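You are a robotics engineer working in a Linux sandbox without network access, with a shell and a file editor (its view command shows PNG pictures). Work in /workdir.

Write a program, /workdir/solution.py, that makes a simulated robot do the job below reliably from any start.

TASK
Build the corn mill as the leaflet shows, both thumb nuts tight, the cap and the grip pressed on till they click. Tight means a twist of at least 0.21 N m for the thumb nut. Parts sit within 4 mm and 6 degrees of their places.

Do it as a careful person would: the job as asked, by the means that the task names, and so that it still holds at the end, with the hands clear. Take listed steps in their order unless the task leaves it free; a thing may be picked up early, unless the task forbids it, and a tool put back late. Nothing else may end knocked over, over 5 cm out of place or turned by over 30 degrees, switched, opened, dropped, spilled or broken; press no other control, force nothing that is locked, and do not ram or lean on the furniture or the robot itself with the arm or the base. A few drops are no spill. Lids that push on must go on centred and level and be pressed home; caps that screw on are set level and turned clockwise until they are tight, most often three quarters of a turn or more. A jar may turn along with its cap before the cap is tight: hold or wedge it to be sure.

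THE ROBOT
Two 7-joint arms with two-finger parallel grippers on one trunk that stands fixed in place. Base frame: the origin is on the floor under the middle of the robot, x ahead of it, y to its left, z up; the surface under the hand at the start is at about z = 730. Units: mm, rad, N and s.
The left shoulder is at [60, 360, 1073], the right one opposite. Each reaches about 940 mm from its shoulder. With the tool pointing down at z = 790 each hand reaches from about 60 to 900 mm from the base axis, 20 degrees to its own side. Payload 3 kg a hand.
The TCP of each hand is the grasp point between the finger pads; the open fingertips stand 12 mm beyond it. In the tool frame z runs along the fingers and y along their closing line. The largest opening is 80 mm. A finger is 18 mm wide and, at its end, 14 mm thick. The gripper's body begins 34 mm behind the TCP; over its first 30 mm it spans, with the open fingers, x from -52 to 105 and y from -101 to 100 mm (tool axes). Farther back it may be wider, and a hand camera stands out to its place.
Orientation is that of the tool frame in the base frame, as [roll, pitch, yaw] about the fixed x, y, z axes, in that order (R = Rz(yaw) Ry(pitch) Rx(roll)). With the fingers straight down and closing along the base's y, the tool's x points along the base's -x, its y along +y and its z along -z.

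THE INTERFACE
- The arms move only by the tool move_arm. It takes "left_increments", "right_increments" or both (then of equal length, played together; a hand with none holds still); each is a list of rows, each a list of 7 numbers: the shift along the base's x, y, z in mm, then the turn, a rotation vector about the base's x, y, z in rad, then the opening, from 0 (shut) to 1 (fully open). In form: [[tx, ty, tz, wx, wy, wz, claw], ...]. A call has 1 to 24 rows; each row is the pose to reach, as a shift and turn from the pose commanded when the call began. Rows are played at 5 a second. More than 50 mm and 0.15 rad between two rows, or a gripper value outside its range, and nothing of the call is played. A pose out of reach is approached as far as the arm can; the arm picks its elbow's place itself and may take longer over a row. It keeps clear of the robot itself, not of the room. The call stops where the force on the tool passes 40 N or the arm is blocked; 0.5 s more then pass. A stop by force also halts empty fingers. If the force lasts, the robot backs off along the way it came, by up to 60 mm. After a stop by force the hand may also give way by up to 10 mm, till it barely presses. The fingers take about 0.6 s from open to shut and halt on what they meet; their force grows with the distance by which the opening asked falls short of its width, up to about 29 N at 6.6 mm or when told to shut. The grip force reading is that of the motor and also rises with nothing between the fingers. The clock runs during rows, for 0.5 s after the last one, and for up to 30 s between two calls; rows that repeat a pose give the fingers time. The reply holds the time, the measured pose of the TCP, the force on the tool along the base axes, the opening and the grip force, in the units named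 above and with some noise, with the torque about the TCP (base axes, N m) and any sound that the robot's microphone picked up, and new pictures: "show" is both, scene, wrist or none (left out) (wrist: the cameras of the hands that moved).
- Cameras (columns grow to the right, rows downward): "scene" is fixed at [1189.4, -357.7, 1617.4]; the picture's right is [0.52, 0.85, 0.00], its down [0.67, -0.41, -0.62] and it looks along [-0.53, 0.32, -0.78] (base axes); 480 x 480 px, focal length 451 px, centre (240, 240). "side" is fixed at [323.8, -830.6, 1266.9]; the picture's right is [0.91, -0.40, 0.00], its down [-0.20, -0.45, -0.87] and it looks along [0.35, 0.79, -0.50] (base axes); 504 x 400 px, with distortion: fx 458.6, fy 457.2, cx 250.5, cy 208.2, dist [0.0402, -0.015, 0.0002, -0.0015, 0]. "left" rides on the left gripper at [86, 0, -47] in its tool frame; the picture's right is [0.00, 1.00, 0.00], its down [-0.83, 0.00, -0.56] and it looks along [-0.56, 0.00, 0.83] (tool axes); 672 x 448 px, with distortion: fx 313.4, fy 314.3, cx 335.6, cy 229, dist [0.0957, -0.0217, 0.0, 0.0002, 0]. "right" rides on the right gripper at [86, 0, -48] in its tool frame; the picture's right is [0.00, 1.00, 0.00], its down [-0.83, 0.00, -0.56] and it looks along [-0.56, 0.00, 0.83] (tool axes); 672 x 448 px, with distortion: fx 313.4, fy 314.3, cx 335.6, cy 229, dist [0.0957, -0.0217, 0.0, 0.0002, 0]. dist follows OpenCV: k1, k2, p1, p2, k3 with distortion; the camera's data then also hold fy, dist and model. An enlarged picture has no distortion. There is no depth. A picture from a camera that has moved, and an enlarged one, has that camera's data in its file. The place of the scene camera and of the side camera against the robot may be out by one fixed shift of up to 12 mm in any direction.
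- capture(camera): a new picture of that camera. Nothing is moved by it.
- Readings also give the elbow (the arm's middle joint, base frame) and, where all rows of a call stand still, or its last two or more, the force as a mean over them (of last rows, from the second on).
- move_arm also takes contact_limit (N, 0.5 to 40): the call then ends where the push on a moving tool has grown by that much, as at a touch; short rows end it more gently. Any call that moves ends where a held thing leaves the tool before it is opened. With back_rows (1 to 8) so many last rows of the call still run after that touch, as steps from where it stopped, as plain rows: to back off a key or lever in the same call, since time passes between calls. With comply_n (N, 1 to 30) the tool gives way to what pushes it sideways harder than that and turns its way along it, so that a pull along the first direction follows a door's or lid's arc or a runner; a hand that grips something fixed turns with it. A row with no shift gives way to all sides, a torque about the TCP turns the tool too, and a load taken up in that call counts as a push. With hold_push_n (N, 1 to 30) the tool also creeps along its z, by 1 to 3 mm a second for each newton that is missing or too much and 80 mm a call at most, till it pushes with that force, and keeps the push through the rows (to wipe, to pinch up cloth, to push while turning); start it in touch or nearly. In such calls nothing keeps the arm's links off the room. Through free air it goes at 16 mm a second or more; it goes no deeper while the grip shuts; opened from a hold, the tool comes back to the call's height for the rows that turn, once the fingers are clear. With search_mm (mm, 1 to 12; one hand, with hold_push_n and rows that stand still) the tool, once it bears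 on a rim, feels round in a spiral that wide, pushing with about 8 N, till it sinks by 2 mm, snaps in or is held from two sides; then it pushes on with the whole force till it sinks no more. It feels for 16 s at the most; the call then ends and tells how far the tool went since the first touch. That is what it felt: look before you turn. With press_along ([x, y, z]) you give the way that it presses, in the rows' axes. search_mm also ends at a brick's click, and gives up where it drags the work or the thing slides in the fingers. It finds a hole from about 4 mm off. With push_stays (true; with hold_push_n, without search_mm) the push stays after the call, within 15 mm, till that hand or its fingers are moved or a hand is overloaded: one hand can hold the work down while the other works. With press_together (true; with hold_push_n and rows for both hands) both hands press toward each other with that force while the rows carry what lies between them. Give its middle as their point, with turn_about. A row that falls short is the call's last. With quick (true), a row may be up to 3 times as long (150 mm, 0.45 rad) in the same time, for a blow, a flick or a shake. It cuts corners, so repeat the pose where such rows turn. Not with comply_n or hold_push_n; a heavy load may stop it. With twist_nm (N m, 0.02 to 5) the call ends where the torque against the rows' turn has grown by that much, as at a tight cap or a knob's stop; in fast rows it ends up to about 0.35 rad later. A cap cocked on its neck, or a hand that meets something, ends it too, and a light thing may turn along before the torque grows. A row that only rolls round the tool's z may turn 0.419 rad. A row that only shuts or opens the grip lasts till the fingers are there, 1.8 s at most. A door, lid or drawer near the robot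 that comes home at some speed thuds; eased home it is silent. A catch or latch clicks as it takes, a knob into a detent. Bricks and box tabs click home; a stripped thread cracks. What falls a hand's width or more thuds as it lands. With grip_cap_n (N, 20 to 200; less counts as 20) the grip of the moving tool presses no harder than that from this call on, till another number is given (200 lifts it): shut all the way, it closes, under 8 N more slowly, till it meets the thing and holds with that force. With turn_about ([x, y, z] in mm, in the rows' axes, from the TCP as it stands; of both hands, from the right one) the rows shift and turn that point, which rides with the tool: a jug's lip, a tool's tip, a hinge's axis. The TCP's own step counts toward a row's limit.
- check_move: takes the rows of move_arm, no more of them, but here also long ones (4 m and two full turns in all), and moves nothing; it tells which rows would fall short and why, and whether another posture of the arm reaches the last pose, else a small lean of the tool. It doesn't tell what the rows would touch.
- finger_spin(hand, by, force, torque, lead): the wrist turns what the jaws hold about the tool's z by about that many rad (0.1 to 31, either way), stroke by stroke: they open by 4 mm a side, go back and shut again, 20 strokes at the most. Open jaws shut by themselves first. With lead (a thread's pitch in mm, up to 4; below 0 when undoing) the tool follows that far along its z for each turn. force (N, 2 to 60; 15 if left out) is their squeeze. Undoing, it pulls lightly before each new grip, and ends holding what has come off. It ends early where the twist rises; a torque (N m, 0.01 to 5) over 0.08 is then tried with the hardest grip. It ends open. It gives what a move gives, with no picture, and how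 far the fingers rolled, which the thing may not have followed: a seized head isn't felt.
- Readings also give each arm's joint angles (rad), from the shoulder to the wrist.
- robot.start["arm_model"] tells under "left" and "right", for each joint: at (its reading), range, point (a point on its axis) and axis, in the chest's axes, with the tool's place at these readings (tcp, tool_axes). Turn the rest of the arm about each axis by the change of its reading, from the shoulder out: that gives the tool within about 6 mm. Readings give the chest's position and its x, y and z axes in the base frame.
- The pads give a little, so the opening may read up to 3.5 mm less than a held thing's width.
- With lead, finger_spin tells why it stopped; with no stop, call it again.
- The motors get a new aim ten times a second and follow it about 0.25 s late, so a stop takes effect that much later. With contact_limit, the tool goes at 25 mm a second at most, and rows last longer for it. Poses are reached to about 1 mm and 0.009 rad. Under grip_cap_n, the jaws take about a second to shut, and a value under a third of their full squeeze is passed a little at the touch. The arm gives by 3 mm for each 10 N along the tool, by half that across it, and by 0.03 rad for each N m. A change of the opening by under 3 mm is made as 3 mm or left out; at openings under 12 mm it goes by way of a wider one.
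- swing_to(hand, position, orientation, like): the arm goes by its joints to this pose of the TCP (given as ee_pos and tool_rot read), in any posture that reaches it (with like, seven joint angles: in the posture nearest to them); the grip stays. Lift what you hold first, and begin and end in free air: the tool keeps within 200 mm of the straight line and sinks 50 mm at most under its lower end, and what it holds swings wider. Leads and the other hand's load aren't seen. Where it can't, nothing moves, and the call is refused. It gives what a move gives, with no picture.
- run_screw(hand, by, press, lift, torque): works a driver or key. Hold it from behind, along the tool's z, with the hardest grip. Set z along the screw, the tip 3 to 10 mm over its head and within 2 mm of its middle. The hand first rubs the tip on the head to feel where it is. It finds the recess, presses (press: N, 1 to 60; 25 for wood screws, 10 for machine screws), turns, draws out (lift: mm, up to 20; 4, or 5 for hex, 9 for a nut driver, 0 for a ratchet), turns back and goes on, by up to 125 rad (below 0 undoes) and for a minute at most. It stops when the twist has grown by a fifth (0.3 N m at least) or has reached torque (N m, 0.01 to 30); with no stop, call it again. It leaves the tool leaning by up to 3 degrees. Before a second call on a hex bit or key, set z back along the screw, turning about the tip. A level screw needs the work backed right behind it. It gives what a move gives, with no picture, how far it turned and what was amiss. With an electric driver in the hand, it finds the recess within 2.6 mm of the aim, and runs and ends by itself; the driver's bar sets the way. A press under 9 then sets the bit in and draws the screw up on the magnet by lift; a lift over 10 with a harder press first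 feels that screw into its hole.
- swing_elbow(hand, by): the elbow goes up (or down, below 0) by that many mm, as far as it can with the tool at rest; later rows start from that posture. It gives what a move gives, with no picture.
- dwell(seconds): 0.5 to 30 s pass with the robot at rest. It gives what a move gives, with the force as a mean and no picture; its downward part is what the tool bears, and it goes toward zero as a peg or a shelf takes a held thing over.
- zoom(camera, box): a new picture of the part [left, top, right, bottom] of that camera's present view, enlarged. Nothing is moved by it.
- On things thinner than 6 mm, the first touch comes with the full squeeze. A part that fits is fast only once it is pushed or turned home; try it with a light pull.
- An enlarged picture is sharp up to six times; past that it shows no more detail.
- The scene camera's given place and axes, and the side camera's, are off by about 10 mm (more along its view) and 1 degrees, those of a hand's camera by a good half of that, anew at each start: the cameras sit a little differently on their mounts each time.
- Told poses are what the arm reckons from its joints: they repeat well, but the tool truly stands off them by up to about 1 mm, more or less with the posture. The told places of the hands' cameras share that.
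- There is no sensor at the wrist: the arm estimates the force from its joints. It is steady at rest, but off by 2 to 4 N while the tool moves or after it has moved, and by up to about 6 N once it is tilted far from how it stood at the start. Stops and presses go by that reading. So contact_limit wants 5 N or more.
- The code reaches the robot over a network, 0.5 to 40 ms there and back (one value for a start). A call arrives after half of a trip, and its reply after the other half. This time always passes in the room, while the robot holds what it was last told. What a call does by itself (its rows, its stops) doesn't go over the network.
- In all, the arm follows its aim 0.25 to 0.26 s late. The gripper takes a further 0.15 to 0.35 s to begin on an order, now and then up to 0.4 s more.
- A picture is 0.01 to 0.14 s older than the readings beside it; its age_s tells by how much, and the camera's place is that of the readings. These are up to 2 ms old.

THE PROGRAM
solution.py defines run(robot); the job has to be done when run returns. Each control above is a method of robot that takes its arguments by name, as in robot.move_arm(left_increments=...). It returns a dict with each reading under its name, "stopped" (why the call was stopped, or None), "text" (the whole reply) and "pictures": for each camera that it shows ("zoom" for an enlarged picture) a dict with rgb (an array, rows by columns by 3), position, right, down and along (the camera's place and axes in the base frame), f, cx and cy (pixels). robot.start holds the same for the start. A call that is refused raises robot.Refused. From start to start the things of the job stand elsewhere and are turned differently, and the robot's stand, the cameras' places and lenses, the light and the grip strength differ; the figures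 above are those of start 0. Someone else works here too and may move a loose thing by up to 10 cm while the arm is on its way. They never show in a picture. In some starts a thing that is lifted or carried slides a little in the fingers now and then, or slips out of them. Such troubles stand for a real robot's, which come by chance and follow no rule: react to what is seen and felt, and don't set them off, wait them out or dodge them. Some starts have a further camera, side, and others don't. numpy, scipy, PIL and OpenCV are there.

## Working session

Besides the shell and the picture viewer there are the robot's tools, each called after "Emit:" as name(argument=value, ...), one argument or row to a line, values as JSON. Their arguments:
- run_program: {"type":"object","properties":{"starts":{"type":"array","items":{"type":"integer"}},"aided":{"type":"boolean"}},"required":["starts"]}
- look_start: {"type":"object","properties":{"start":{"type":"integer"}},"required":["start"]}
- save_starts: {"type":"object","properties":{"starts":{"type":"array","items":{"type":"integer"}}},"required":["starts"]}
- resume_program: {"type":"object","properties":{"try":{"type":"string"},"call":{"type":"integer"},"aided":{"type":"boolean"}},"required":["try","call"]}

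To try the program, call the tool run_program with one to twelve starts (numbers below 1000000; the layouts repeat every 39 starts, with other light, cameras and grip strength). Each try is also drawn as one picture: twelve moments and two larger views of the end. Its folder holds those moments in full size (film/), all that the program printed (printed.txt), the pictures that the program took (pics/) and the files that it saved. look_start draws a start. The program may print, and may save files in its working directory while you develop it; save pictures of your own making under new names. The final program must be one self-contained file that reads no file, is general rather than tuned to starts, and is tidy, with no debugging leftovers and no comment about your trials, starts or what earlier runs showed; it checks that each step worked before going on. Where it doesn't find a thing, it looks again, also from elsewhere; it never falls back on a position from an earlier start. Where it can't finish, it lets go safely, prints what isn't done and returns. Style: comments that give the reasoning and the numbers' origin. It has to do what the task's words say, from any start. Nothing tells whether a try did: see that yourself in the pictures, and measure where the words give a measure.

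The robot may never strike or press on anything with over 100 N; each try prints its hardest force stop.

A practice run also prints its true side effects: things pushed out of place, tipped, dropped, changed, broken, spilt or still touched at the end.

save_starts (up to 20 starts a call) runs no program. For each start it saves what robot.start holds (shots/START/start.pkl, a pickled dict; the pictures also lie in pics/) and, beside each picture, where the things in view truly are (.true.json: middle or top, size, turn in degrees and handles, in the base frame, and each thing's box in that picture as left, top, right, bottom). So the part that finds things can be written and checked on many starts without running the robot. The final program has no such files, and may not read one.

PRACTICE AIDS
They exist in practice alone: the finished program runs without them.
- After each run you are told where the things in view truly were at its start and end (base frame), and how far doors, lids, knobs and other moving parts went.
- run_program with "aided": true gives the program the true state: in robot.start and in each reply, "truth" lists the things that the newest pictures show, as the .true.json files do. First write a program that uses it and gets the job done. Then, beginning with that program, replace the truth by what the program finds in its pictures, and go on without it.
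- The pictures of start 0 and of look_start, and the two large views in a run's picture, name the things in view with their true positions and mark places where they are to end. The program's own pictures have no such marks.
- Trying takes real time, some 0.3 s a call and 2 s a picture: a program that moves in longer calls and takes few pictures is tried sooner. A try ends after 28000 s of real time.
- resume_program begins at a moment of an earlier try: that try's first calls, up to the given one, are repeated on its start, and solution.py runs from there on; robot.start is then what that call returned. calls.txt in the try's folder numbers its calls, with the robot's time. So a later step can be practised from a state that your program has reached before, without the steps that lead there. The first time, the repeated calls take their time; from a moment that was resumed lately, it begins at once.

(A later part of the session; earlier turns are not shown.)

```bash
cd /workdir && cat src/f_arm.py src/g_world.py
```

```text
# ----------------------------------------------------------------------------------------------
# The arms
# ----------------------------------------------------------------------------------------------

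class Trouble(Exception):
    """A step went otherwise than planned and has to be begun again."""


class Arm:
    def __init__(self, robot, side):
        self.robot, self.side = robot, side
        self.sign = 1 if side == "left" else -1
        start, model = robot.start, robot.start["arm_model"][side]
        chest = pose(start["chest position"], np.array(start["chest axes"], float).T)
        self.points = apply(chest, model["point"])
        self.axes = unit(model["axis"]) @ chest[:3, :3].T
        self.q_model, self.limits = np.array(model["at"]), np.array(model["range"])
        self.tool_model = chest @ pose(model["tcp"], np.array(model["tool_axes"], float).T)
        self.shoulder = self.points[0]
        self.home = pose((580, self.sign * 330, 1080), DOWN)  # high up; nearer in, the elbow would swing back and out
        self.mount, self.white = np.eye(4), None  # of the hand camera; both come from the survey
        self.held = self.hold = None  # the name of the part in the fingers and its pose in the tool frame
        self.held_width, self.clicks = 0.0, 0
        self.read(start)
        self.opening = min(self.gap, 80.0)
        self.lens = self.view(start["pictures"][side])

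    def read(self, reply):
        side = self.side
        self.T = pose(reply[side + "_ee_pos"], Rotation.from_euler("xyz", reply[side + "_tool_rot"]).as_matrix())
        self.p = self.T[:3, 3]
        self.q = np.array(reply[side + "_joint angles"])
        self.gap, self.squeeze = reply[side + "_finger_gap"], reply[side + "_gripper_force"]
        self.clicks += bool(re.search("heard:.*(snap|click)", reply.get("text", "")))
        if self.held and (self.gap < 0.4 * self.held_width or "left the tool" in (reply["stopped"] or "")):
            name, self.held = self.held, None
            raise Trouble(f"the {name} slipped out of the fingers")
        return reply

    # Kinematics

    def forward(self, q):
        """The tool's pose, and a point and the direction of each joint's axis."""
        T, points, axes = np.eye(4), [], []
        for point, axis, turn in zip(self.points, self.axes, q - self.q_model):
            points.append(apply(T, point))
            axes.append(T[:3, :3] @ axis)
            R = rot(axis * turn)
            T = T @ pose(point - R @ point, R)
        return T @ self.tool_model, np.array(points), np.array(axes)

    def azimuth(self, p):
        return np.arctan2(p[1] - self.shoulder[1], p[0] - self.shoulder[0])

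    def middle_yaw(self, p):
        """The tool's yaw at a place with the last joint in the middle of its range."""
        return self.azimuth(p) + self.sign * self.limits[6].mean()

    def wrist_yaw(self, yaw, p, within=np.pi):
        """Yaw unwrapped into the last joint's range."""
        return self.middle_yaw(p) + np.clip(wrap(yaw - self.middle_yaw(p)), -within, within)

    def upright(self, T):
        """A tool pose without its lean, and with the last joint well off its limits."""
        return pose(T[:3, 3], tool_axes(self.wrist_yaw(yaw_and_lean(T[:3, :3])[0], T[:3, 3], 2.5)))

    def within_reach(self, T):
        """A tool pose, drawn in toward the shoulder if the arm would be stretched there. By the arm's model, the
        wrist is 207 mm behind the TCP, 88 mm beside the tool's axis, and 719 mm from the shoulder at the most."""
        wrist = apply(T, (0, 0, -207)) - self.shoulder
        wrist -= 88 * unit(wrist - (wrist @ T[:3, 2]) * T[:3, 2])
        beyond = np.hypot(*wrist[:2]) - np.sqrt(max(716 ** 2 - wrist[2] ** 2, 0))
        return shifted(T, -unit(wrist * (1, 1, 0)) * max(beyond, 0))

    def solve(self, T):
        """Joint angles for a tool pose with the elbow up and all joints off their limits, or None."""
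        p = T[:3, 3]
        yaw = self.wrist_yaw(yaw_and_lean(T[:3, :3])[0], p)
        q = np.array([-self.sign * self.azimuth(p), 0.5, 0, 1.7, 0, 0.95, self.sign * (yaw - self.azimuth(p))])
        for _ in range(25):
            # The third joint stays at zero, which keeps the elbow in the arm's own plane.
            q, error = self.approach(q, T, [0, 1, 3, 4, 5, 6])
            if error < 2e-3:
                inside = (q > self.limits[:, 0] + 0.2) & (q < self.limits[:, 1] - 0.2)
                return q if inside.all() and q[3] > 0.55 else None  # the arm is straight at 0.47
        return None

    def approach(self, q, T, free):
        """The least change of the free joints that brings the tool nearer to T, and how far off it was."""
        now, points, axes = self.forward(q)
        error = np.r_[(T[:3, 3] - now[:3, 3]) / 300, rotvec(T[:3, :3] @ now[:3, :3].T)]
        J = np.c_[np.cross(axes, now[:3, 3] - points) / 300, axes].T[:, free]
        q = q.copy()
        q[free] += np.clip(J.T @ np.linalg.solve(J @ J.T + 3e-4 * np.eye(6), error), -0.4, 0.4)
        return q, np.linalg.norm(error)

    def postures(self, poses):
        """The joint angles that the arm will have along a path. It always takes the least joint
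        motion, so its elbow drifts sideways when the wrist turns."""
        q = self.q
        for T in poses:
            for _ in range(2):
                q, _ = self.approach(q, T, list(range(7)))
            yield q

    def elbow_offset(self, q):
        """How far the elbow is out of the vertical plane through the shoulder and the wrist."""
        joints = self.forward(q)[1] - self.shoulder
        return abs(joints[3] @ unit(np.cross(UP, joints[4])))

    # Motion

    def send(self, rows, **options):
        """Plays rows of (shift, turn, opening in mm). Returns the reply."""
        rows = [[float(v) for v in (*shift, *turn, opening / 80)] for shift, turn, opening in rows]
        return self.read(self.robot.move_arm(**{self.side + "_increments": rows}, **options))

    def play(self, poses, **options):
        """Plays tool poses as rows. They count from the measured pose, so repeating a move corrects it."""
        return self.send([(T[:3, 3] - self.p, rotvec(T[:3, :3] @ self.T[:3, :3].T), self.opening) for T in poses], **options)

    def path(self, *goals, step=45.0):
        """Poses through the goals in straight lines; the wrist turns the way that its range allows."""
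        poses, p0, (yaw0, lean0) = [], self.p, yaw_and_lean(self.T[:3, :3])
        by_joint = self.azimuth(p0) + self.sign * self.q[6]
        yaw0 = by_joint + wrap(yaw0 - by_joint)
        for T in goals:
            p1, (yaw1, lean1) = T[:3, 3], yaw_and_lean(T[:3, :3])
            slight = abs(wrap(yaw1 - yaw0)) < 0.4 and abs(self.azimuth(p1) - self.azimuth(p0)) < 0.25
            yaw1 = yaw0 + wrap(yaw1 - yaw0) if slight else self.wrist_yaw(yaw1, p1)
            turn = np.hypot(yaw1 - yaw0, np.linalg.norm(lean1 - lean0)) + 0.5 * abs(yaw1 - yaw0) * np.linalg.norm(lean1)
            count = int(max(np.linalg.norm(p1 - p0) / step, turn / 0.13) + 0.999)
            poses += [pose(p0 + k / count * (p1 - p0), tool_axes(yaw0 + k / count * (yaw1 - yaw0), lean0 + k / count * (lean1 - lean0)))
                      for k in range(1, count + 1)]
            p0, yaw0, lean0 = p1, yaw1, lean1
        return poses or [goals[-1]]

    def move(self, *goals, step=45.0, rest=0, **options):
        """Goes through the goals and rests there for so many rows; returns why it stopped, or None."""
        poses = self.path(*goals, step=step)
        for first in range(0, len(poses), 18):
            batch = self.path(*poses[first:first + 18], step=48.0)[:22]
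            reply = self.play(batch + batch[-1:] * rest * (first + 18 >= len(poses)), **options)
            if reply["stopped"]:
                return reply["stopped"]
            missed = inv(self.T) @ batch[-1]
            if np.linalg.norm(missed[:3, 3]) > 20 or np.linalg.norm(rotvec(missed[:3, :3])) > 0.15:
                return f"the {self.side} arm falls short"
        return None

    def roll(self, angle, opening, sink=0.0, **options):
        """Opens or shuts the fingers, sinks, and turns the upright tool on the spot; returns why it stopped, or None.
        These rows count from the commanded pose: corrections would pile up while the fingers hold something fixed."""
        self.opening, count = opening, int(abs(angle) / 0.41) + 1  # a row that only rolls may turn 0.419 rad
        rows = [(0 * UP, 0 * UP, opening)] + [(-sink * UP, angle * k / count * UP, opening) for k in range(not sink, count + 1)]
        return self.send(rows, **options)["stopped"]

    def straighten(self):
        """Brings the elbow back into the arm's own plane. Raising it does that with the tool at rest, but
        not while the upper arm stands upright or leans back; then the arm goes by its joints."""
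        angles, q = Rotation.from_matrix(self.T[:3, :3]).as_euler("xyz"), self.solve(self.T)
        with contextlib.suppress(self.robot.Refused):
            if q is not None and self.q[1] < 0.35:
                self.read(self.robot.swing_to(hand=self.side, position=self.p.tolist(), orientation=angles.tolist(), like=q.tolist()))
                return
        self.read(self.robot.swing_elbow(hand=self.side, by=150))

    def set_opening(self, opening, **options):
        self.opening = float(np.clip(opening, 0, 80))
        return self.play([self.T], **options)

    # Pictures

    def view(self, picture):
        return View(picture, self.mount, self.white, self.gap)

    def lens_at(self, T):
        """The camera as it would stand with the tool at T, for working out what it sees."""
        self.lens.told, self.lens.gap = T @ CAMERA, self.gap
        self.lens.set_mount(self.mount)
        return self.lens

    def capture(self):
        return self.view(self.robot.capture(camera=self.side)["pictures"][self.side])

    def zoom(self, points, margin=0.0):
        """An enlarged picture that holds the points, with a margin in mm round them."""
        lens = self.lens_at(self.T)
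        pixels = lens.project(np.asarray(points, float))
        pixels = np.clip(pixels, 0, lens.size)
        half = (pixels.max(0) - pixels.min(0)) / 2 + margin * lens.scale(np.mean(points, axis=0))
        half = np.clip((half / lens.size).max(), 1 / 12, 0.499) * lens.size  # sharp up to six times
        middle = np.clip((pixels.max(0) + pixels.min(0)) / 2, half + 0.01, lens.size - half - 0.01)
        box = [float(v) for v in (*(middle - half), *(middle + half))]
        return self.view(self.robot.zoom(camera=self.side, box=box)["pictures"]["zoom"])


# ----------------------------------------------------------------------------------------------
# The work place: finding things on it
# ----------------------------------------------------------------------------------------------

LEAFLET_WIDTH, LEAFLET_LENGTH = 420.0, 300.0
FLAT = (5, 5, 2, 1e-3, 1e-3, 0.2)  # the spread of a pose that stands level
SMALL = ("nut", "bush", "cap", "grip")
SURE = 0.55  # a fit in the survey's pictures, which are coarse, that ends the search
# Bare steel parts that have fallen over: their tilt, and the headings to try.
LYING = {"shaft": (np.pi / 2, np.radians(range(0, 180, 5))), "hopper": (0.93, np.radians(range(0, 360, 15)))}
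# The paint to look for, and the height at which it shows over the part's foot.
MARKS = {"base": ("green", 14), "bridge": ("green", 16), "runner": ("green", 34), "bed": ("stone", 18),
         "bush": ("red", 6), "crank": ("green", 10), "nut": ("brass", 8), "grip": ("wood", 12), "cap": ("black", 8)}


def kind(name):
    return name.rstrip("12")


def shape_of(name):
    return SHAPES[kind(name)]


def bearing(name, T):
    """The direction about the vertical in which a part points, or a round one leans."""
    return np.arctan2(T[1, 2], T[0, 2]) if shape_of(name).round else heading(T)


def tipped_to(name, T, degrees):
    """The pose with another tilt, in the same direction."""
    return turned(T, rot(unit(np.cross(UP, T[:3, 2])) * np.radians(degrees - tilt(T))), apply(T, shape_of(name).middle))


def is_reversed(name, T, view):
    """The cap, the grip and the shaft have nearly the same outline end for end. Tells whether the
    picture shows the dark bore, or the worm, at the other end than the pose has it."""
    shape = shape_of(name)
    sight = unit(apply(inv(T), view.eye) - shape.middle)
    if name in ("cap", "grip") and abs(sight[2]) > 0.4:
        t, z = np.linspace(0, 2 * np.pi, 24), 2 * shape.middle[2] * (sight[2] > 0)
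        rings = apply(T, [np.c_[r * np.cos(t), r * np.sin(t), 0 * t + z] for r in (3.0, 8.3)])
        inner, outer = np.median(sample(view.smooth, view.project(rings)).mean(2), axis=1)
        return (inner < 0.75 * outer) == (sight[2] > 0)
    if name == "shaft" and tilt(T) > 45:
        across = unit(np.cross(sight, UP))
        lines = apply(T, [np.outer(np.arange(42, 99.5, 0.5), UP) + side * across for side in range(-8, 9, 2)])
        rough = abs(np.diff(sample(view.smooth, view.project(lines)).mean(2), axis=1))
        return rough[:, -34:].mean() > rough[:, :34].mean()
    return False


def fit_leaflet(places):
    """The leaflet as a slab: the plane, leaning back, that holds most of the matched features."""
    places = places[(places[:, 2] > BOARD_Z + 25) & (places[:, 2] < 1020) & (places[:, 0] > 700)]
    best, chance = [], np.random.default_rng(0)
    for _ in range(400 if len(places) > 20 else 0):
        a, b, c = places[chance.choice(len(places), 3, replace=False)]
        normal = unit(np.cross(b - a, c - a))
        near = places[abs((places - a) @ normal) < 3]
        if 0.2 < abs(normal[2]) < 0.8 and len(near) > len(best):
            best = near
    if len(best) < 20:
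        return None
    middle = best.mean(0)
    normal = np.linalg.svd(best - middle, full_matrices=False)[2][2]
    normal *= np.sign(normal[2])
    level = unit(np.cross(UP, normal))
    rising = np.cross(normal, level)
    T = pose(middle - rising * (middle[2] - TABLE_Z) / rising[2], np.c_[level, rising, normal])
    # Only a part of its width may have been seen: the slab covers every place that it can then have.
    low, high = np.percentile((best - middle) @ level, (1, 99))
    sides = min(low, high + 15 - LEAFLET_WIDTH), max(high, low - 15 + LEAFLET_WIDTH)
    return Shape(Box("paper", sides, (0, LEAFLET_LENGTH), (-260, 0))), T  # solid to the back, with its stand


class World:
    """The last known poses of the board, the leaflet and the parts."""

    def __init__(self):
        self.board = None
        self.fixtures = []  # (shape, pose) of the leaflet and the shaft's socket
        self.poses = {}
        self.built = ["base"]
        self.absent = []  # (name, place) where a close look did not find a part

    def things(self, *but):
        return [(shape_of(name), T) for name, T in self.poses.items() if name not in but] + self.fixtures

    def move_mill(self, T):
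        """Puts the base at T, and with it all that is built."""
        change = T @ np.linalg.inv(self.poses["base"])  # exact, or rounding errors would grow with each move
        for name in self.built:
            self.poses[name] = change @ self.poses[name]

    def ground(self, points, margin=0.0):
        """The height of the board, less a margin along its edges, or the table under the points."""
        if self.board is None:
            return np.full(len(points), BOARD_Z)
        over = (abs(apply(inv(self.board), points)[:, :2]) < BOARD.solids[0].high[:2] - margin).all(1)
        return np.where(over, BOARD_Z, TABLE_Z)

    @staticmethod
    def room(points, things, within=100.0):
        """The distances of the points from each of the things, as far as these are near enough to matter."""
        distances = np.full((len(things), len(points)), 200.0)
        squares = (points ** 2).sum(1)
        for row, (shape, T) in zip(distances, things):
            middle = apply(T, shape.middle)
            near = squares - 2 * points @ middle + middle @ middle < (shape.radius + within) ** 2
            if near.any():
                row[near] = shape.distance((points[near] - T[:3, 3]) @ T[:3, :3])
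        return distances

    def resting(self, shape, R, xy, level=None):
        """The pose of a shape that is let down over a place till it touches the ground, or a level."""
        T = pose(np.r_[xy[:2], 0] - R @ shape.middle, R)
        points = apply(T, shape.hull)
        return shifted(T, UP * ((level or self.ground(points)) - points[:, 2]).max())

    def level(self, name):
        """The height of what bears a part, or None where that is the ground."""
        points = apply(self.poses[name], shape_of(name).hull)
        return points[:, 2].min() if (points[:, 2] - self.ground(points)).min() > 6 else None

    def grounded(self, name, T, eye):
        """A pose measured in one picture, mended by what the ground allows: a part on it stands exactly
        upright or lies exactly level, and one that seems sunk into it is really nearer to the camera."""
        for degrees, within in ((0, 4), (90, 6), (180, 6)):
            if abs(tilt(T) - degrees) < within and name != "shaft":  # which leans in its socket
                T = tipped_to(name, T, degrees)
        points, sight = apply(T, shape_of(name).hull), unit(eye - T[:3, 3])
        rise = np.clip((self.ground(points, 5.0) - points[:, 2]).max() - 0.5, 0, 10)
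        if name == "bridge" and abs(T[2, 3] - BOARD_Z - RESTS) < 3.5 and tilt(T) < 1:
            rise = BOARD_Z + RESTS - T[2, 3]
        return shifted(T, sight / max(sight[2], 0.5) * rise)

    def patches(self, name, views, count):
        """The places, seen from above, that look most like a part's painted outline: (xy, heading)."""
        shape, (colour, height) = shape_of(name), MARKS[kind(name)]
        x, y = np.meshgrid(np.arange(280, 1040, 2.0), np.arange(-640, 720, 2.0), indexing="ij")
        grid = np.stack([x, y, 0 * x + BOARD_Z + height], -1)
        total, seen = np.zeros(x.shape), np.zeros(x.shape)
        for view in views:
            pixels = view.project(grid)
            shown = view.shows(pixels, view.free & view.uncovered(self.things(name)))
            total += view.paint(colour, pixels) * shown
            seen += shown
        painted = (total / (seen + 0.3)).astype(np.float32)
        if self.board is not None:
            painted *= abs(y - self.board[1, 3]) < TABLE_HALF
        half, scores = int(shape.radius / 2) + 7, []
        headings = [0.0] if shape.round else np.arange(0, 2 * np.pi if name == "crank" else np.pi, np.pi / 24)
        for turn in headings:
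            inner = np.zeros((2 * half + 1,) * 2, np.uint8)
            for solid in shape.solids:
                outline = ((solid.hull - shape.middle) @ rot_z(turn).T)[:, 1::-1] / 2 + half
                if solid.colour == colour:
                    cv2.fillConvexPoly(inner, cv2.convexHull(np.round(outline).astype(np.int32)), 1)
            outer = cv2.dilate(inner, np.ones((13, 13))) - cv2.dilate(inner, np.ones((5, 5)))
            scores.append(cv2.filter2D(painted, -1, inner / inner.sum() - 0.7 * outer / outer.sum()))
        best, turns = np.max(scores, axis=0), np.argmax(scores, axis=0)
        peaks = np.argwhere((best == ndimage.maximum_filter(best, 15)) & (best > max(0.1, 0.4 * best.max())))
        peaks = sorted(map(tuple, peaks), key=lambda cell: -best[cell])[:count]
        return [(grid[cell][:2], headings[turns[cell]]) for cell in peaks]

    def outlines(self, name, views, count, lying=False):
        """The places where the edges of a bare steel part, which has no paint to go by, show best."""
        shape, others, found = shape_of(name), self.things(name), []
        for x, y in itertools.product(range(-240, 241, 120), range(-480, 481, 120)):
            xy = apply(self.board, (x, y, 0))
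            shifts = square(60, 3.0)
            shifts = shifts[self.room(xy + shifts + 8 * UP, others).min(0) > shape.hull[:, 0].max() / 2]
            if lying:
                angle, turns = LYING[name]
                starts = [self.resting(shape, rot_z(turn) @ rot((0, angle, 0)), xy) for turn in turns]
            else:
                leans = [np.zeros(3)]
                if name == "hopper":  # it may hang over an edge of the board, and then leans outward
                    leans += [0.33 * np.cross(UP, out) for out in np.r_[np.eye(3)[:2], -np.eye(3)[:2]]
                              if abs(out[:2] @ (x, y) - abs(out[:2]) @ BOARD.solids[0].high[:2]) < 90]
                starts = [pose(np.r_[xy[:2], BOARD_Z + shape.middle[2] - 9 * np.linalg.norm(lean)], rot(lean))
                          @ pose(-shape.middle) for lean in leans]
            found += [slide(shape, T, views, others, shifts) for T in starts if len(shifts)]
        found.sort(key=lambda pair: -pair[1])
        return [(apply(T, shape.middle)[:2], bearing(name, T)) for T, _ in found[:count]]

    @staticmethod
    def attitudes(name, turn):
        """The ways in which a part may lie, in groups, the usual first."""
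        def tipped(angle, count):
            return [rot(rot_z(turn + 2 * np.pi * k / count)[:, 1] * angle) @ rot_z(turn) for k in range(count)]
        # Over the length of the base or the bridge, the paint's rough heading is too far out for the edges to be found.
        yield [rot_z(turn + off) for off in (np.arange(-4, 5) * 0.035 if name in ("base", "bridge") else [0])]
        if name not in ("base", "shaft"):
            yield tipped(0.28, 8)
        if kind(name) in SMALL:
            yield tipped(np.pi / 2, 16) + tipped(0.95, 12)
            yield tipped(np.pi, 1)
        elif name == "crank":
            yield [rot_z(turn + off) @ rot((side, 0, 0)) for side in (np.pi / 2, -np.pi / 2) for off in (-0.15, 0, 0.15)]
        elif name in LYING:
            yield tipped(LYING[name][0], 1)

    def lie(self, name, views, enough, xy, turn, level=None):
        """The pose of a loose part near a place that fits the pictures best, and its quality."""
        shape, others, best = shape_of(name), self.things(name), (None, -1.0)
        shifts = square(9, 1.5) if level is None else square(30, 2.0)
        for group in self.attitudes(name, turn):
            starts = [self.resting(shape, R, xy, level) for R in group]
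            if name == "bridge":
                starts += [shifted(T, RESTS * UP) for T in starts]
            starts = sorted((slide(shape, T, views, others, shifts) for T in starts), key=lambda pair: -pair[1])
            spread = FLAT if abs(group[0][2, 2]) > 0.99 and name != "shaft" else (5, 5, 3, 0.2, 0.2, 0.2)
            found = best_fit(shape, [T for T, _ in starts[:4]], views, others, reach=4.0, spread=spread)
            # A tilted pose has more freedom to fit, so it has to fit clearly better.
            best = found if found[1] > best[1] + 0.04 else best
            if best[1] > enough:
                break
        return best

    def places(self, name, views, in_mill):
        """Where a part may be, the likeliest first. in_mill lists poses in which it may have stuck there."""
        yield from (self.patches if kind(name) in MARKS else self.outlines)(name, views, 3)
        yield from ((apply(T, shape_of(name).middle), heading(T), T[2, 3]) for T in in_mill)
        if name in LYING:
            yield from self.outlines(name, views, 3, lying=True)

    def in_view(self, name, T, views):
        """From 0 to 1: how far the pictures can tell of a part at T. Two clear views of it make 1."""
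        return min(sum(share_shown(view, shape_of(name), T, self.things(name)) for view in views), 1.0)

    def find(self, name, views, in_mill=()):
        """Looks for a loose part anywhere in the pictures and notes its pose. Returns the fit's quality."""
        best = (None, 0.0)
        for place in self.places(name, views, in_mill):
            T, seen = self.lie(name, views, SURE, *place)
            doubts = sum(kind(other) == kind(name) and np.linalg.norm(at - T[:3, 3]) < 15 for other, at in self.absent)
            best = max(best, (T, seen * self.in_view(name, T, views) * 0.8 ** doubts), key=lambda pair: pair[1])
            if best[1] > SURE:
                break
        T, seen = best
        if seen > 0.25:  # from so far off, heights are good to about 4 mm only
            sunk = self.ground(T[None, :3, 3])[0] - T[2, 3]
            self.poses[name] = shifted(T, UP * max(sunk, 0) * (tilt(T) < 4))
        return seen

    def confirm(self, name, views):
        """Forgets a loose part if the pictures show its place without it."""
        shape, T = shape_of(name), self.poses[name]
        if self.in_view(name, T, views) == 1:
            if best_fit(shape, [T], views, self.things(name), spread=(2, 2, 1, 0.02, 0.02, 0.03))[1] < SURE:
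                del self.poses[name]

    def follow_mill(self, views):
        """Finds the mill again within 11 cm and 30 degrees of its last place. Returns the fit's quality."""
        shape, old, found = SHAPES["base"], self.poses["base"], []
        for turn in np.radians(np.arange(-30, 31, 5)):
            self.move_mill(old @ pose(R=rot_z(turn)))
            found.append(slide(shape, self.poses["base"], views, self.things("base"), square(111, 3.0)))
        self.move_mill(max(found, key=lambda pair: pair[1])[0])
        T, seen = best_fit(shape, [self.poses["base"]], views, self.things("base"), reach=4.0, spread=(5, 5, 0.3, 1e-4, 1e-4, 0.1))
        self.move_mill(T if seen > 0.35 else old)
        return seen

    def follow_crank(self, views):
        """The crank turns freely on the shaft, and the grip with it. Finds where it points now."""
        turning = [name for name in ("crank", "grip") if name in self.built]
        shape, old, others = shape_of(turning[-1]), self.poses[turning[-1]], self.things("crank", "grip")
        found = [slide(shape, turned(old, rot_z(turn), self.poses["base"][:3, 3]), views, others, square(3, 1.5))
                 for turn in np.radians(range(0, 360, 5))]
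        starts = [T for T, _ in sorted(found, key=lambda pair: -pair[1])[:4]]
        T, seen = best_fit(shape, [old, *starts], views, others, SURE, spread=(2, 2, 1, 0.02, 0.02, 0.1))
        if seen > 0.25:
            before, after = (apply(inv(self.poses["base"]) @ each, shape.middle) for each in (old, T))
            turn = np.arctan2(after[1], after[0]) - np.arctan2(before[1], before[0])
            for name in turning:
                self.poses[name] = turned(self.poses[name], rot_z(turn), self.poses["base"][:3, 3])

    def find_board(self, views):
        """The board lies square to the robot or nearly, with the mill base near its middle."""
        T = pose(np.r_[self.poses["base"][:2, 3], BOARD_Z])
        T, _ = slide(BOARD, T, views, self.things(), square(120, 3.0))
        self.board = fit(BOARD, T, views, self.things(), reach=8.0, spread=(20, 20, 1, 1e-3, 1e-3, 0.1))
```

```bash
cd /workdir && cat src/h_plan.py; sed -n 1,260p src/i_build.py
```

```text
# ----------------------------------------------------------------------------------------------
# Planning: how to hold a part and which way to go, clear of everything that was seen
# ----------------------------------------------------------------------------------------------

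# Where each part is pinched: the width there, that place's x and y on the part (the pan and the
# hopper are too wide for the jaws and are taken by the wall), and how far down the fingertips go.
# Those of the bridge stay high, since the shaft comes up through it toward the palm.
PINCH = {"pan": (3, 0, 79.5, 10), "bed": (26, 0, 0, 24), "runner": (54, 0, 0, 24), "hopper": (2, 0, 62, 44.2),
         "shaft": (12, 0, 0, 116), "bridge": (32, 0, 0, 3), "nut": (28.6, 0, 0, 4), "bush": (31, 0, 0, 9.5),
         "crank": (29, 0, 0, 3), "cap": (24, 0, 0, 4), "grip": (24, 0, 0, 20)}
BY_THE_WALL = ("pan", "hopper")
PITCHES = np.radians([12, 24, 36, 45, 54, 63, 76, 90, 104, 117, 126, 135, 144])
SPARE = 22.0  # by how much the jaws open wider than the part
ROOM = 18.0  # the clearance wanted on the way
STEEPEST = 1.15  # rad: how far the tool may lean
LEAN_COST = (0.8, 1.8)  # for each rad, in taking a part and in placing it
CEILING = 1110.0

# T is the tool's pose in the part's frame. Putting the part down is planned with that pose unrolled.
Grasp = collections.namedtuple("Grasp", "T unrolled width opening cost")
Plan = collections.namedtuple("Plan", "cost name arm grasp pick place")


def pinches(name, T, aside):
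    """The places to pinch a part at: the pose of the pads' middle, the width there, and a cost.
    A part that is only to be laid aside offers more of them."""
    fallen, top = tilt(T) > 30, shape_of(name).hull[:, 2].max()
    places = [(*PINCH[kind(name)], turn, 0) for turn in ((0, np.pi) if name in ("crank", *BY_THE_WALL) else (0,))]
    if aside and name == "crank":  # by its pin
        places += [(10, PIN_X, 0, 14, turn, 0.5) for turn in np.arange(8) * np.pi / 4]
    if aside and name == "bridge":  # deeper; also off its middle, which weighs on the pads' friction, up to its rests
        places = [(32, x, 0, 1, 0, (x / 22) ** 2) for x in (0, -16, 16, -28, 28, -40, 40)]
    pitches = [0] if name in BY_THE_WALL and tilt(T) < 10 else [0, *PITCHES, *-PITCHES]
    for (width, x, y, tips, turn, cost), pitch in itertools.product(places, pitches):
        # The pad's foremost corner reaches to tips, or nearly to the top of a part that is taken from its foot's side.
        corner = 8 * abs(np.cos(pitch)) + 9 * abs(np.sin(pitch))
        height = tips + corner if abs(pitch) < 1.6 else top - 1.5 - corner
        # Pitched, the pads have only their corners on the thin bridge.
        yield pose((x, y, height), tool_axes(turn) @ rot((0, pitch, 0))), width, cost + 8 * pitch ** 2 * (name == "bridge")
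    if fallen and aside and kind(name) in SMALL:  # end to end
        for turn in (np.pi / 2, -np.pi / 2):
            yield pose((0, 0, top / 2), rot((0, np.pi / 2, 0)) @ tool_axes(turn)), top, 0.3


def grasps(name, T, goal):
    """All ways to hold a part. On a lying one the fingers may have to stay back, to keep off the ground.
    A bridge beyond the upright tool's reach is taken with the tool rolled. The jaws then open little,
    so that the lower finger clears the board while the upper one gets over half of the bridge's side."""
    aside = goal[2, 3] < BOARD_Z + 10
    rolls = np.radians([0, 5, -5, 8, -8, 11, -11, 13, -13] if name == "bridge" and aside else [0])
    for (pads, width, cost), roll in itertools.product(pinches(name, T, aside), rolls):
        for back in (0, 3, 7) if tilt(T) > 30 else (0, 3) if 0 < abs(roll) < 0.1 else (0,):
            tool = backed(pads, 4 + back)  # the pads' middle is 4 mm beyond the TCP
            yield Grasp(turned(tool, rot((roll, 0, 0)), pads[:3, 3]), tool, width, width + (12 if roll else SPARE),
                        cost + back / 5 + 6 * abs(roll))


def spins(name, T, count=24):
    """The poses in which a part looks the same as in T."""
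    if name == "crank":
        return [T]
    if name == "bridge":
        return [T, T @ pose(R=rot_z(np.pi))]
    steepest = np.arctan2(T[2, 1], T[2, 0])  # starting from here, one of them has a level closing line
    return [T @ pose(R=rot_z(steepest + 2 * np.pi * k / count)) for k in range(count)]


def nearest_spin(name, T, like):
    """Of the poses in which a part looks the same as in T, the one that is most like another."""
    if shape_of(name).round:
        return pose(T[:3, 3], rot_between(like[:3, 2], T[:3, 2]) @ like[:3, :3])
    return max(spins(name, T), key=lambda spin: spin[:3, 0] @ like[:3, 0])


def backed(T, distance):
    return T @ pose((0, 0, -distance))


def leaning(tool):
    return np.arccos(np.clip(-tool[..., 2, 2], -1, 1))


def raised(T, height):
    return shifted(T, UP * max(height - T[2, 3], 0))


def finger_points(gap):
    points = FINGER_POINTS + (0, gap / 2, 0)
    return np.vstack([points, points * (-1, -1, 1)])


class Planner:
    def __init__(self, world, arms, margin=0.0):
        self.world, self.arms = world, arms
        self.margin = margin  # the room to spare round the things, in taking a part
        self.shunned = []  # (arm, tool pose) of plans that went wrong

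    def gaps(self, arm, points, *but, radii=0.0, margin=0.0):
        """The least distance of the points from each thing, the parked hand, the ground and the room's sides."""
        world = self.world
        things = world.things(*but) + [(HAND, other.home) for other in self.arms if other is not arm]
        side = points[:, 1] - world.board[1, 3]
        counter = np.maximum(TABLE_HALF + 20 + side, points[:, 2] - COUNTER_Z)
        rows = np.vstack([world.room(points, things, 35 + 1.5 * np.max(radii)) - margin,
                          points[:, 2] - world.ground(points), TABLE_HALF + 8 - side, counter])
        return (rows - radii).min(1)

    def link_gaps(self, arm, q, *but):
        """The same for the elbow, the forearm and the wrist, as balls."""
        _, joints, axes = arm.forward(q)
        balls = np.r_[np.linspace(joints[3], joints[4], 6), [joints[5] + s * 45 * axes[5] for s in (-1, 1)]]
        return self.gaps(arm, balls, *but, radii=np.r_[100, 82, 66, 60, 56, 48, 48, 48])

    def cost(self, arm, name, part, grasp, placing):
        """How tight it is for the open hand to come to a part, or to leave it upward; infinite where it cannot."""
        T = part @ (grasp.unrolled if placing else grasp.T)
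        way, margin = (UP, 0.0) if placing else (-T[:3, 2], self.margin)
        if leaning(T) > STEEPEST or (HAND_POINTS @ T[2, :3]).min() + T[2, 3] < TABLE_Z:
            return np.inf
        hand, fingers = apply(T, HAND_POINTS), apply(T, finger_points(grasp.width + SPARE if placing else grasp.opening))
        own = shape_of(name).distance(apply(inv(part), hand)).min()
        # The fingers' place is known best, so a millimetre counts double for them.
        gaps = np.r_[own, self.gaps(arm, np.r_[hand, hand + 40 * way], name, margin=margin) - 2,
                     2 * self.gaps(arm, np.r_[fingers, fingers + 20 * way], name, margin=margin / 2)]
        q = arm.solve(T) if gaps.min() > 0.3 else None
        if q is None or arm.solve(shifted(T, 50 * way)) is None:
            return np.inf
        links = self.link_gaps(arm, q, name)
        if links.min() < 5:
            return np.inf
        twist = wrap(yaw_and_lean(T[:3, :3])[0] - arm.azimuth(T[:3, 3]))
        failures = sum(other is arm and np.linalg.norm((P - T)[:3] / (0.5, 0.5, 0.5, 40)) < 1 for other, P in self.shunned)
        return (np.exp(-gaps / 7).sum() + np.exp(-links / 20).sum() + np.exp((0.72 - q[3]) / 0.12)
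                + 0.03 * twist ** 2 + 2 * failures + LEAN_COST[placing] * leaning(T))

    def best_spin(self, arm, name, parts, grasp, placing):
        return min(((self.cost(arm, name, part, grasp, placing), part) for part in parts), key=lambda pair: pair[0])

    def plans(self, name, T, goals):
        """For each goal, the arm and the grasp that suit a part best both at T and there, or None."""
        picks, starts = {}, spins(name, T)
        for goal in goals:
            ends, candidates, best = spins(name, goal), [], None
            for grasp in grasps(name, T, goal):
                leans = leaning(np.array(starts) @ grasp.T).min(), leaning(np.array(ends) @ grasp.unrolled).min()
                for arm in self.arms if max(leans) < STEEPEST else ():
                    cost = grasp.cost + max(0, -arm.sign * (T[1, 3] - goal[1, 3])) / 200  # rather not across the mill
                    candidates.append((cost + np.dot(LEAN_COST, leans), cost, arm, grasp))
            for least, cost, arm, grasp in sorted(candidates, key=lambda candidate: candidate[0]):
                if best and least + 0.4 > best.cost:
                    break
                key = arm.side, grasp.T.tobytes()
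                if key not in picks:
                    picks[key] = self.best_spin(arm, name, starts, grasp, False)
                picking, pick = picks[key]
                if cost + picking < (best.cost if best else np.inf):
                    placing, place = self.best_spin(arm, name, ends, grasp, True)
                    if cost + picking + placing < (best.cost if best else np.inf):
                        best = Plan(cost + picking + placing, name, arm, grasp, pick, place)
            yield best

    def plan(self, name, T, goal):
        return next(self.plans(name, T, [goal]))

    def spots(self, name):
        """Free places for a part on the table in front of the board, the best first: the pose in which
        it is let go, and the one into which it then falls. Close over the ground the hand can tip
        a part by 75 degrees only, and its weight has to do the rest of a quarter turn."""
        world, shape = self.world, shape_of(name)
        ways = [(0, 0)]
        if tilt(world.poses[name]) > 30:
            ways += [(0.3, 0), (-0.3, 0)] if name == "crank" else [(0.3, 0), (np.pi / 2, np.pi / 2), (np.pi / 2 + 0.3, np.pi / 2)]
        if name == "shaft":  # it does not stand by itself
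            ways = [(np.pi / 2, np.pi / 2)]
        for tips in ways:
            found = []
            for x, y, turn in itertools.product((-215, -250, -285), range(-300, 301, 50), range(2, 10 if tips[0] else 3)):
                T, settled = (world.resting(shape, rot_z(turn * np.pi / 4) @ rot((tip, 0, 0)), apply(world.board, (x, y, 0)))
                              for tip in tips)
                room = world.room(apply(T, shape.hull), world.things(name)).min()
                if room > 30 and T[0, 3] > 370:  # nearer to the trunk the arms are cramped
                    far = np.linalg.norm(T[:2, 3] - world.poses[name][:2, 3])
                    found.append((far / 5 - min(room, 90), T, settled))
            for _, T, settled in sorted(found, key=lambda entry: entry[0])[:40 if tips[0] else 8]:
                yield T, settled

    def room(self, arm, T):
        """The clearance of a hand at a pose, with what it holds."""
        points = [HAND_POINTS, finger_points(arm.opening or arm.gap)]
        if arm.held:
            points.append(apply(arm.hold, np.r_[shape_of(arm.held).hull, shape_of(arm.held).skin]))
        points = apply(T, np.vstack(points))
        # Any loose part may have been moved into the way unseen; the hopper is 50 mm high.
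        return min(self.gaps(arm, points, arm.held).min(), points[:, 2].min() - BOARD_Z - 40)

    def clear(self, arm, T):
        """The lowest pose over T that has room, or else the one that has most."""
        best = (-np.inf, T)
        for height in np.arange(T[2, 3], max(CEILING, T[2, 3] + 1), 12.0):
            over = arm.within_reach(raised(T, height)) if height > T[2, 3] else T
            room = self.room(arm, over)
            if room > best[0] + 1:
                best = (room, over)
            if room > ROOM:
                break
        return best[1]

    def route(self, arm, goal):
        """Poses to go through: straight up till the hand is clear, across as low as can be, straight down."""
        start, end = self.clear(arm, arm.T), self.clear(arm, goal)
        wanted = min(ROOM, self.room(arm, start), self.room(arm, end)) - 2
        best = (-np.inf, None)
        for height in [0, *np.arange(min(start[2, 3], end[2, 3]) + 40, CEILING, 40.0)]:
            A, B = (arm.within_reach(raised(T, height)) if height > T[2, 3] else T for T in (start, end))
            # Near the wall or the leaflet the hand may have to turn elsewhere than all along the way.
            inner = np.r_[0.5 * (A + B)[:2, 3] * (0.9, 0.7), max(A[2, 3], B[2, 3])]
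            for via in ([], [pose(inner, rot_z(arm.azimuth(inner) - arm.azimuth(T[:3, 3])) @ T[:3, :3]) for T in (A, B)]):
                way = [A, *via, B]
                room = min(self.room(arm, T) for T in [A, *arm.path(*way, step=25.0)[len(arm.path(A, step=25.0)):]])
                if room > best[0] + 1:
                    best = (room, way)
                if room > wanted:
                    return [*way, goal]
        return [*best[1], goal]


# ----------------------------------------------------------------------------------------------
# Getting about and looking
# ----------------------------------------------------------------------------------------------

# Coloured and large things first: what is found is then left out of the search for the rest.
SEARCH_ORDER = ("bridge", "bed", "runner", "crank", "bush", "nut1", "nut2", "grip", "cap", "pan", "hopper", "shaft")
# The left hand's poses for a survey (x, y, z, yaw, forward pitch); the right hand's mirror them.
SURVEY = [(560, 330, 1090, 0.0, 0.3), (620, 300, 1070, 0.15, 0.0), (560, 170, 1060, 0.8, 0.15),
          (600, 330, 1050, -0.9, 0.1), (600, 60, 1080, 0.0, 0.35), (560, 90, 1050, -0.15, -0.25)]
# From one survey to the next the poses are shifted by these, to see past whatever hid a part.
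SURVEY_SHIFTS = [(0, 0, 0), (70, -40, -20), (-90, -20, -10)]


class Observer:
    """Moves the hands about in free air and keeps the world up to date."""

    def __init__(self, robot):
        self.robot = robot
        self.arms = [Arm(robot, "left"), Arm(robot, "right")]
        self.world = World()
        self.planner = Planner(self.world, self.arms)
        self.shifts = itertools.cycle(SURVEY_SHIFTS)

    def go(self, arm, *goals, **options):
        stopped = arm.move(*goals, **options)
        if stopped:
            raise Trouble(stopped)

    def settle(self, arm, T):
        """Corrects the pose if it is off by more than the half millimetre by which the joints stick."""
        for _ in range(2):
            if np.linalg.norm((arm.p - T[:3, 3]) * (1, 1, 0.5)) > 0.8 or np.linalg.norm(arm.T[:3, 2] - T[:3, 2]) > 0.009:
                self.go(arm, T, rest=1)
        if np.linalg.norm(arm.p - T[:3, 3]) > 3:
            raise Trouble(f"the {arm.side} hand does not get to its place")

    def follow(self, arm, *goals):
        """Goes through the goals, halting to mend the posture before the elbow strays or the arm nears the wall."""
        def strays(q):
            near = self.world.board is None or self.planner.link_gaps(arm, q, arm.held).min() < 15
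            return arm.elbow_offset(q) > (30 if near else 70)

        poses = arm.path(*goals)
        while poses:
            count = next((k for k, q in enumerate(arm.postures(poses)) if k > 1 and strays(q)), len(poses))
            self.go(arm, *poses[:count], rest=int(count == len(poses)))
            poses = poses[count:]
            if poses:
                arm.straighten()

    def park(self, arm):
        home = shifted(arm.home, (0, -arm.sign * 90 * bool(arm.held), 0))  # the pan stands out 160 mm to the side
        if np.linalg.norm(arm.p - home[:3, 3]) > 20:
            self.follow(arm, *(self.planner.route(arm, home) if self.world.board is not None else [home]))
            if abs(arm.q[2]) > 0.25:
                arm.straighten()

    def travel(self, arm, goal):
        """Takes a hand to a pose by a free way, with the other one parked, and lets it come to rest."""
        for other in self.arms:
            if other is not arm:
                self.park(other)
        self.follow(arm, *self.planner.route(arm, goal))

    def pictures(self, arm, shift):
        """One hand's pictures of its half of the work place."""
        for each in self.arms:
            self.park(each)
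        views, middle = [arm.capture()], sum(each.home[1, 3] for each in self.arms) / 2
        for *place, yaw, pitch in SURVEY:
            axes = rot_z(arm.sign * yaw) @ rot((0, pitch, 0)) @ DOWN
            self.follow(arm, arm.within_reach(pose(np.add(place, shift) * (1, arm.sign, 1) + (0, middle, 0), axes)))
            views.append(arm.capture())
        return views

    def first_look(self, shift):
        """Calibrates both cameras roughly and finds the base, the board and the leaflet. Returns the pictures."""
        world, views, places = self.world, [], []
        for arm in self.arms:
            arm.mount = np.eye(4)
            own = self.pictures(arm, shift)
            arm.mount, features = calibrate(own)
            arm.white = white_of(own)
            for view in own:
                view.set_mount(arm.mount)
                view.white = arm.white
            views += own
            places.append(features)
        leaflet = fit_leaflet(np.vstack(places))
        world.fixtures = [leaflet] if leaflet else []
        if leaflet and world.find("base", views) > 0.4:
            world.poses["base"] = pose(np.r_[world.poses["base"][:2, 3], BOARD_Z], rot_z(heading(world.poses["base"])))
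            world.find_board(views)
            for arm in self.arms:  # as far out of the other arm's way as the wall allows
                arm.home[1, 3] = world.board[1, 3] + arm.sign * 400
        return views

    def survey(self, wanted, in_mill=lambda name: ()):
        """Looks over the whole work place, from new places each time, till the wanted parts are found.
        in_mill gives the poses in which such a part may have stuck in the mill."""
        world = self.world
        loose = [name for name in SEARCH_ORDER if name not in world.built + [arm.held for arm in self.arms]]
        for shift in itertools.islice(self.shifts, len(SURVEY_SHIFTS)):
            if world.board is None:
                views = self.first_look(shift)
                if world.board is None:
                    continue
            else:
                views = [view for arm in self.arms if not arm.held for view in self.pictures(arm, shift)]
                world.follow_mill(views)
                if "crank" in world.built:
                    world.follow_crank(views)
            for name in loose:
                if name in world.poses:
                    world.confirm(name, views)
            for name in loose:
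                if name not in world.poses:
                    world.find(name, views, in_mill(name) if name in wanted else ())
            if all(name in world.poses for name in wanted if name in loose):
                return

    def calibrate_on_base(self, arm):
        """Corrects the camera's mount with the base as its target, seen from four sides."""
        world, views = self.world, []
        over = world.poses["base"][:3, 3] + UP * (STUD_TOP + 50)
        for turn in (0.9, -0.3, -1.5, -2.7):
            self.travel(arm, pose(over, tool_axes(arm.azimuth(over) + arm.sign * turn)))
            views.append(arm.capture())
        T, seen = best_fit(SHAPES["base"], [world.poses["base"]], views, world.things("base"), reach=4.0,
                           spread=(5, 5, 0.01, 1e-4, 1e-4, 0.1), remount=True)
        if seen < 0.6:
            raise Trouble("the base is not where it was")
        world.poses["base"], arm.mount = T, views[0].mount

    def find_front(self):
        """Turns the base's pose so that -y is its lettered side, the one that faces the reader in the leaflet."""
        world, arm = self.world, self.arms[1]
        base = world.poses["base"] @ pose(R=rot_z(np.pi * (world.poses["base"][0, 1] < 0)))
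        self.travel(arm, base @ pose((0, -170, 150), rot_z(np.pi / 2) @ rot((0, 0.2, 0)) @ DOWN))
        x, z = np.meshgrid(np.arange(-112, 112, 0.5), np.arange(6.0, 13.0))
        side = apply(base, np.stack([x, 0 * x - 60, z], -1))
        view = arm.zoom(side.reshape(-1, 3), 5.0)
        shade = np.log(sample(view.smooth, view.project(side))[..., 0] + 10)
        pattern = abs(shade - cv2.GaussianBlur(shade, (25, 1), 6))
        shown = visible(view, side.reshape(-1, 3), world.things("base")).reshape(x.shape)
        # The letters fill the middle 120 mm of that side; the rest of it is plain.
        letters, plain = (pattern[shown & where] for where in (abs(x) < 55, abs(x) > 68))
        away = min(len(letters), len(plain)) > 100 and np.median(letters) < 2 * np.median(plain)
        world.poses["base"] = base @ pose(R=rot_z(np.pi * away))

    def look_at(self, arm, shape, starts, hiding, margin=8.0, **options):
        """Fits a shape, expected at one of the starts, to an enlarged picture: its pose and the quality."""
        view = arm.zoom(np.vstack([apply(T, shape.hull) for T in starts]), margin)
        return close_fit(shape, starts, view, hiding, **options)

    def hiding(self, arm, *but, tool=None):
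        """What may hide a thing from an arm's camera, the part in its fingers included."""
        held = [(shape_of(arm.held), (arm.T if tool is None else tool) @ arm.hold)] if arm.held else []
        return self.world.things(arm.held, *but) + held

    def is_seen(self, arm, name):
        """Tells whether the camera sees a part where it was."""
        T = self.world.poses[name]
        return self.look_at(arm, shape_of(name), [T], self.hiding(arm, name), spread=(1, 1, 0.5, 0.01, 0.01, 0.01))[1] > 0.6

    def look_at_loose(self, arm, name):
        """Measures a loose part from close by, whichever way it lies."""
        world, shape, T = self.world, shape_of(name), self.world.poses[name]
        view, others = arm.zoom(apply(T, shape.hull), 15.0), world.things(name)

        def refit(start, tipping=(0.1, 0.1)):
            return close_fit(shape, [start], view, others, (4, 4, 2, *tipping, 0.1), axes=start[:3, :3], reach=5.0)

        found = refit(T)
        if found[1] < GOOD:
            again = world.lie(name, [view], GOOD, apply(T, shape.middle), bearing(name, T), world.level(name))
            found = again if again[1] > found[1] + 0.04 else found
        T, seen = found
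        if seen < SEEN:
            world.absent.append((name, world.poses.pop(name)[:3, 3]))
            raise Trouble(f"the {name} is not where it was")
        if name == "bridge" and abs(T[2, 1]) < 0.26:  # it cannot lie slightly rolled, but may look so
            T, _ = refit(T @ turned(np.eye(4), rot((-np.arcsin(T[2, 1]), 0, 0)), shape.middle), (1e-3, 0.1))
        elif 4 < tilt(T) < 15 and name != "shaft":  # a slight tilt has to fit better than none
            level, as_level = refit(tipped_to(name, T, 0), (1e-3, 1e-3))
            T = level if as_level > seen - 0.02 else T
        if is_reversed(name, T, view):
            T, _ = refit(T @ turned(np.eye(4), rot((np.pi, 0, 0)), shape.middle))
        world.poses[name] = world.grounded(name, T, view.eye)

    def inspect(self, name):
        """Measures a part with an upright hand, from where one of its ends shows best. Returns the arm."""
        shape, T, best = shape_of(name), self.world.poses[name], (-np.inf, None, None)
        middle = apply(T, shape.middle)
        for arm, turn in itertools.product(self.arms, np.arange(-2.5, 2.6, 0.5)):
            axes = tool_axes(arm.middle_yaw(middle) + turn)
            P = self.planner.clear(arm, pose(middle + axes @ (50, 0, -90), axes))  # the camera looks down at 45 degrees
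            q = arm.solve(P)
            if q is not None and min(self.planner.room(arm, P), self.planner.link_gaps(arm, q).min()) > 10:
                lens = arm.lens_at(P)
                merit = (share_shown(lens, shape, T, self.world.things(name)) + abs(unit(lens.eye - middle) @ T[:3, 2])
                         - 0.03 * abs(wrap(yaw_and_lean(axes)[0] - arm.azimuth(middle))) + arm.sign * middle[1] / 2000)
                best = max(best, (merit, arm, P), key=lambda entry: entry[0])
        _, arm, P = best
        if arm:
            arm.opening = 60.0
            self.travel(arm, P)
            self.look_at_loose(arm, name)
        return arm

    def look_in_hand(self, arm):
        """Measures how the part sits in the fingers. It may have slid down or swung about the closing
        line; the many-sided walls also turn as the pads close on them."""
        name, axes = arm.held, arm.T[:3, :3]
        T, pinch = arm.T @ arm.hold, apply(arm.T, (0, 0, 6))
        twists = np.arange(-4, 5) * {"pan": 0.035, "hopper": 0.035, "crank": 0.07, "bridge": 0.08}.get(name, 0)
        about = T[:3, 0 if name == "bridge" else 2]
        changes = sorted(set(itertools.product((0, 4, 8, 14), (0, -0.12, 0.12, -0.24, 0.24), twists)),
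                         key=lambda change: np.abs(change) @ (0.02, 1, 0.5))
        starts = [shifted(turned(T, rot(swing * axes[:, 1]) @ rot(twist * about), pinch), -drop * UP)
                  for drop, swing, twist in changes]
        view = arm.zoom(apply(T, shape_of(name).hull), 12.0)
        T, seen = close_fit(shape_of(name), starts, view, [], (2, 1.5, 3, 0.04, 0.1, 0.08), axes, apply(inv(T), pinch))
        if seen < SEEN:
            raise Trouble(f"the {name} is not seen in the fingers")
        arm.hold = inv(arm.T) @ T


# ----------------------------------------------------------------------------------------------
# Building the mill
# ----------------------------------------------------------------------------------------------

# The leaflet's steps. For each part: what takes it, and the heights of its foot over the foot of
# the base where it first meets that, where the fingers let go of it, and where it is home.
# The bridge is let go early, since the shaft would meet the palm; the nuts stop on their threads,
# the cap and the grip on their catches.
Step = collections.namedtuple("Step", "onto first free home")
STEPS = {"pan": Step("peg", 40, 19, 19), "bed": Step("peg", 52, 40, 40), "runner": Step("bed", 82, 62, 62),
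         "hopper": Step("runner", 104, 84, 84), "shaft": Step("bed", 82, 52, 52), "bridge": Step("posts", 162, 147, 140),
         "nut1": Step("post", 162, 157, 150), "nut2": Step("post", 162, 157, 150), "bush": Step("shaft", 193, 141, 141),
         "crank": Step("shaft", 193, 160, 160), "cap": Step("shaft", 193, 184, 183), "grip": Step("crank", 200, 176, 170)}
# How far each of those may be from where it was last seen (mm, rad), about its foot.
PLAY = {"shaft": (0.5, 0.5, 0.3, 0.02, 0.02, 1e-4), "crank": (1, 1, 0.5, 0.02, 0.02, 0.1), "posts": (1, 1, 0.3, 1e-4, 1e-4, 0.005)}
ON_THE_SHAFT = ("crank", "cap", "grip")  # these lean with the shaft, and droop and turn on it
PITCH = 1.25  # of the studs' thread, M8
TWISTS = (0.32, 0.27, 0.25)  # N m, try by try: well over the 0.21 asked for, if the fingers can hold that
SEATED = 0.3  # N m: a free nut turns with next to no twist, but the reading wanders by 0.1 to 0.2
TOUCH = 7.0  # N: well over the 2 to 4 N by which the force reading wanders
TRIES = 8


def report(trouble):
    print(f"{type(trouble).__name__}: {trouble}")


class Builder(Observer):
    def __init__(self, robot):
        super().__init__(robot)
        self.last_plan = None
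        self.doubts = []  # what was done but could not be confirmed
```

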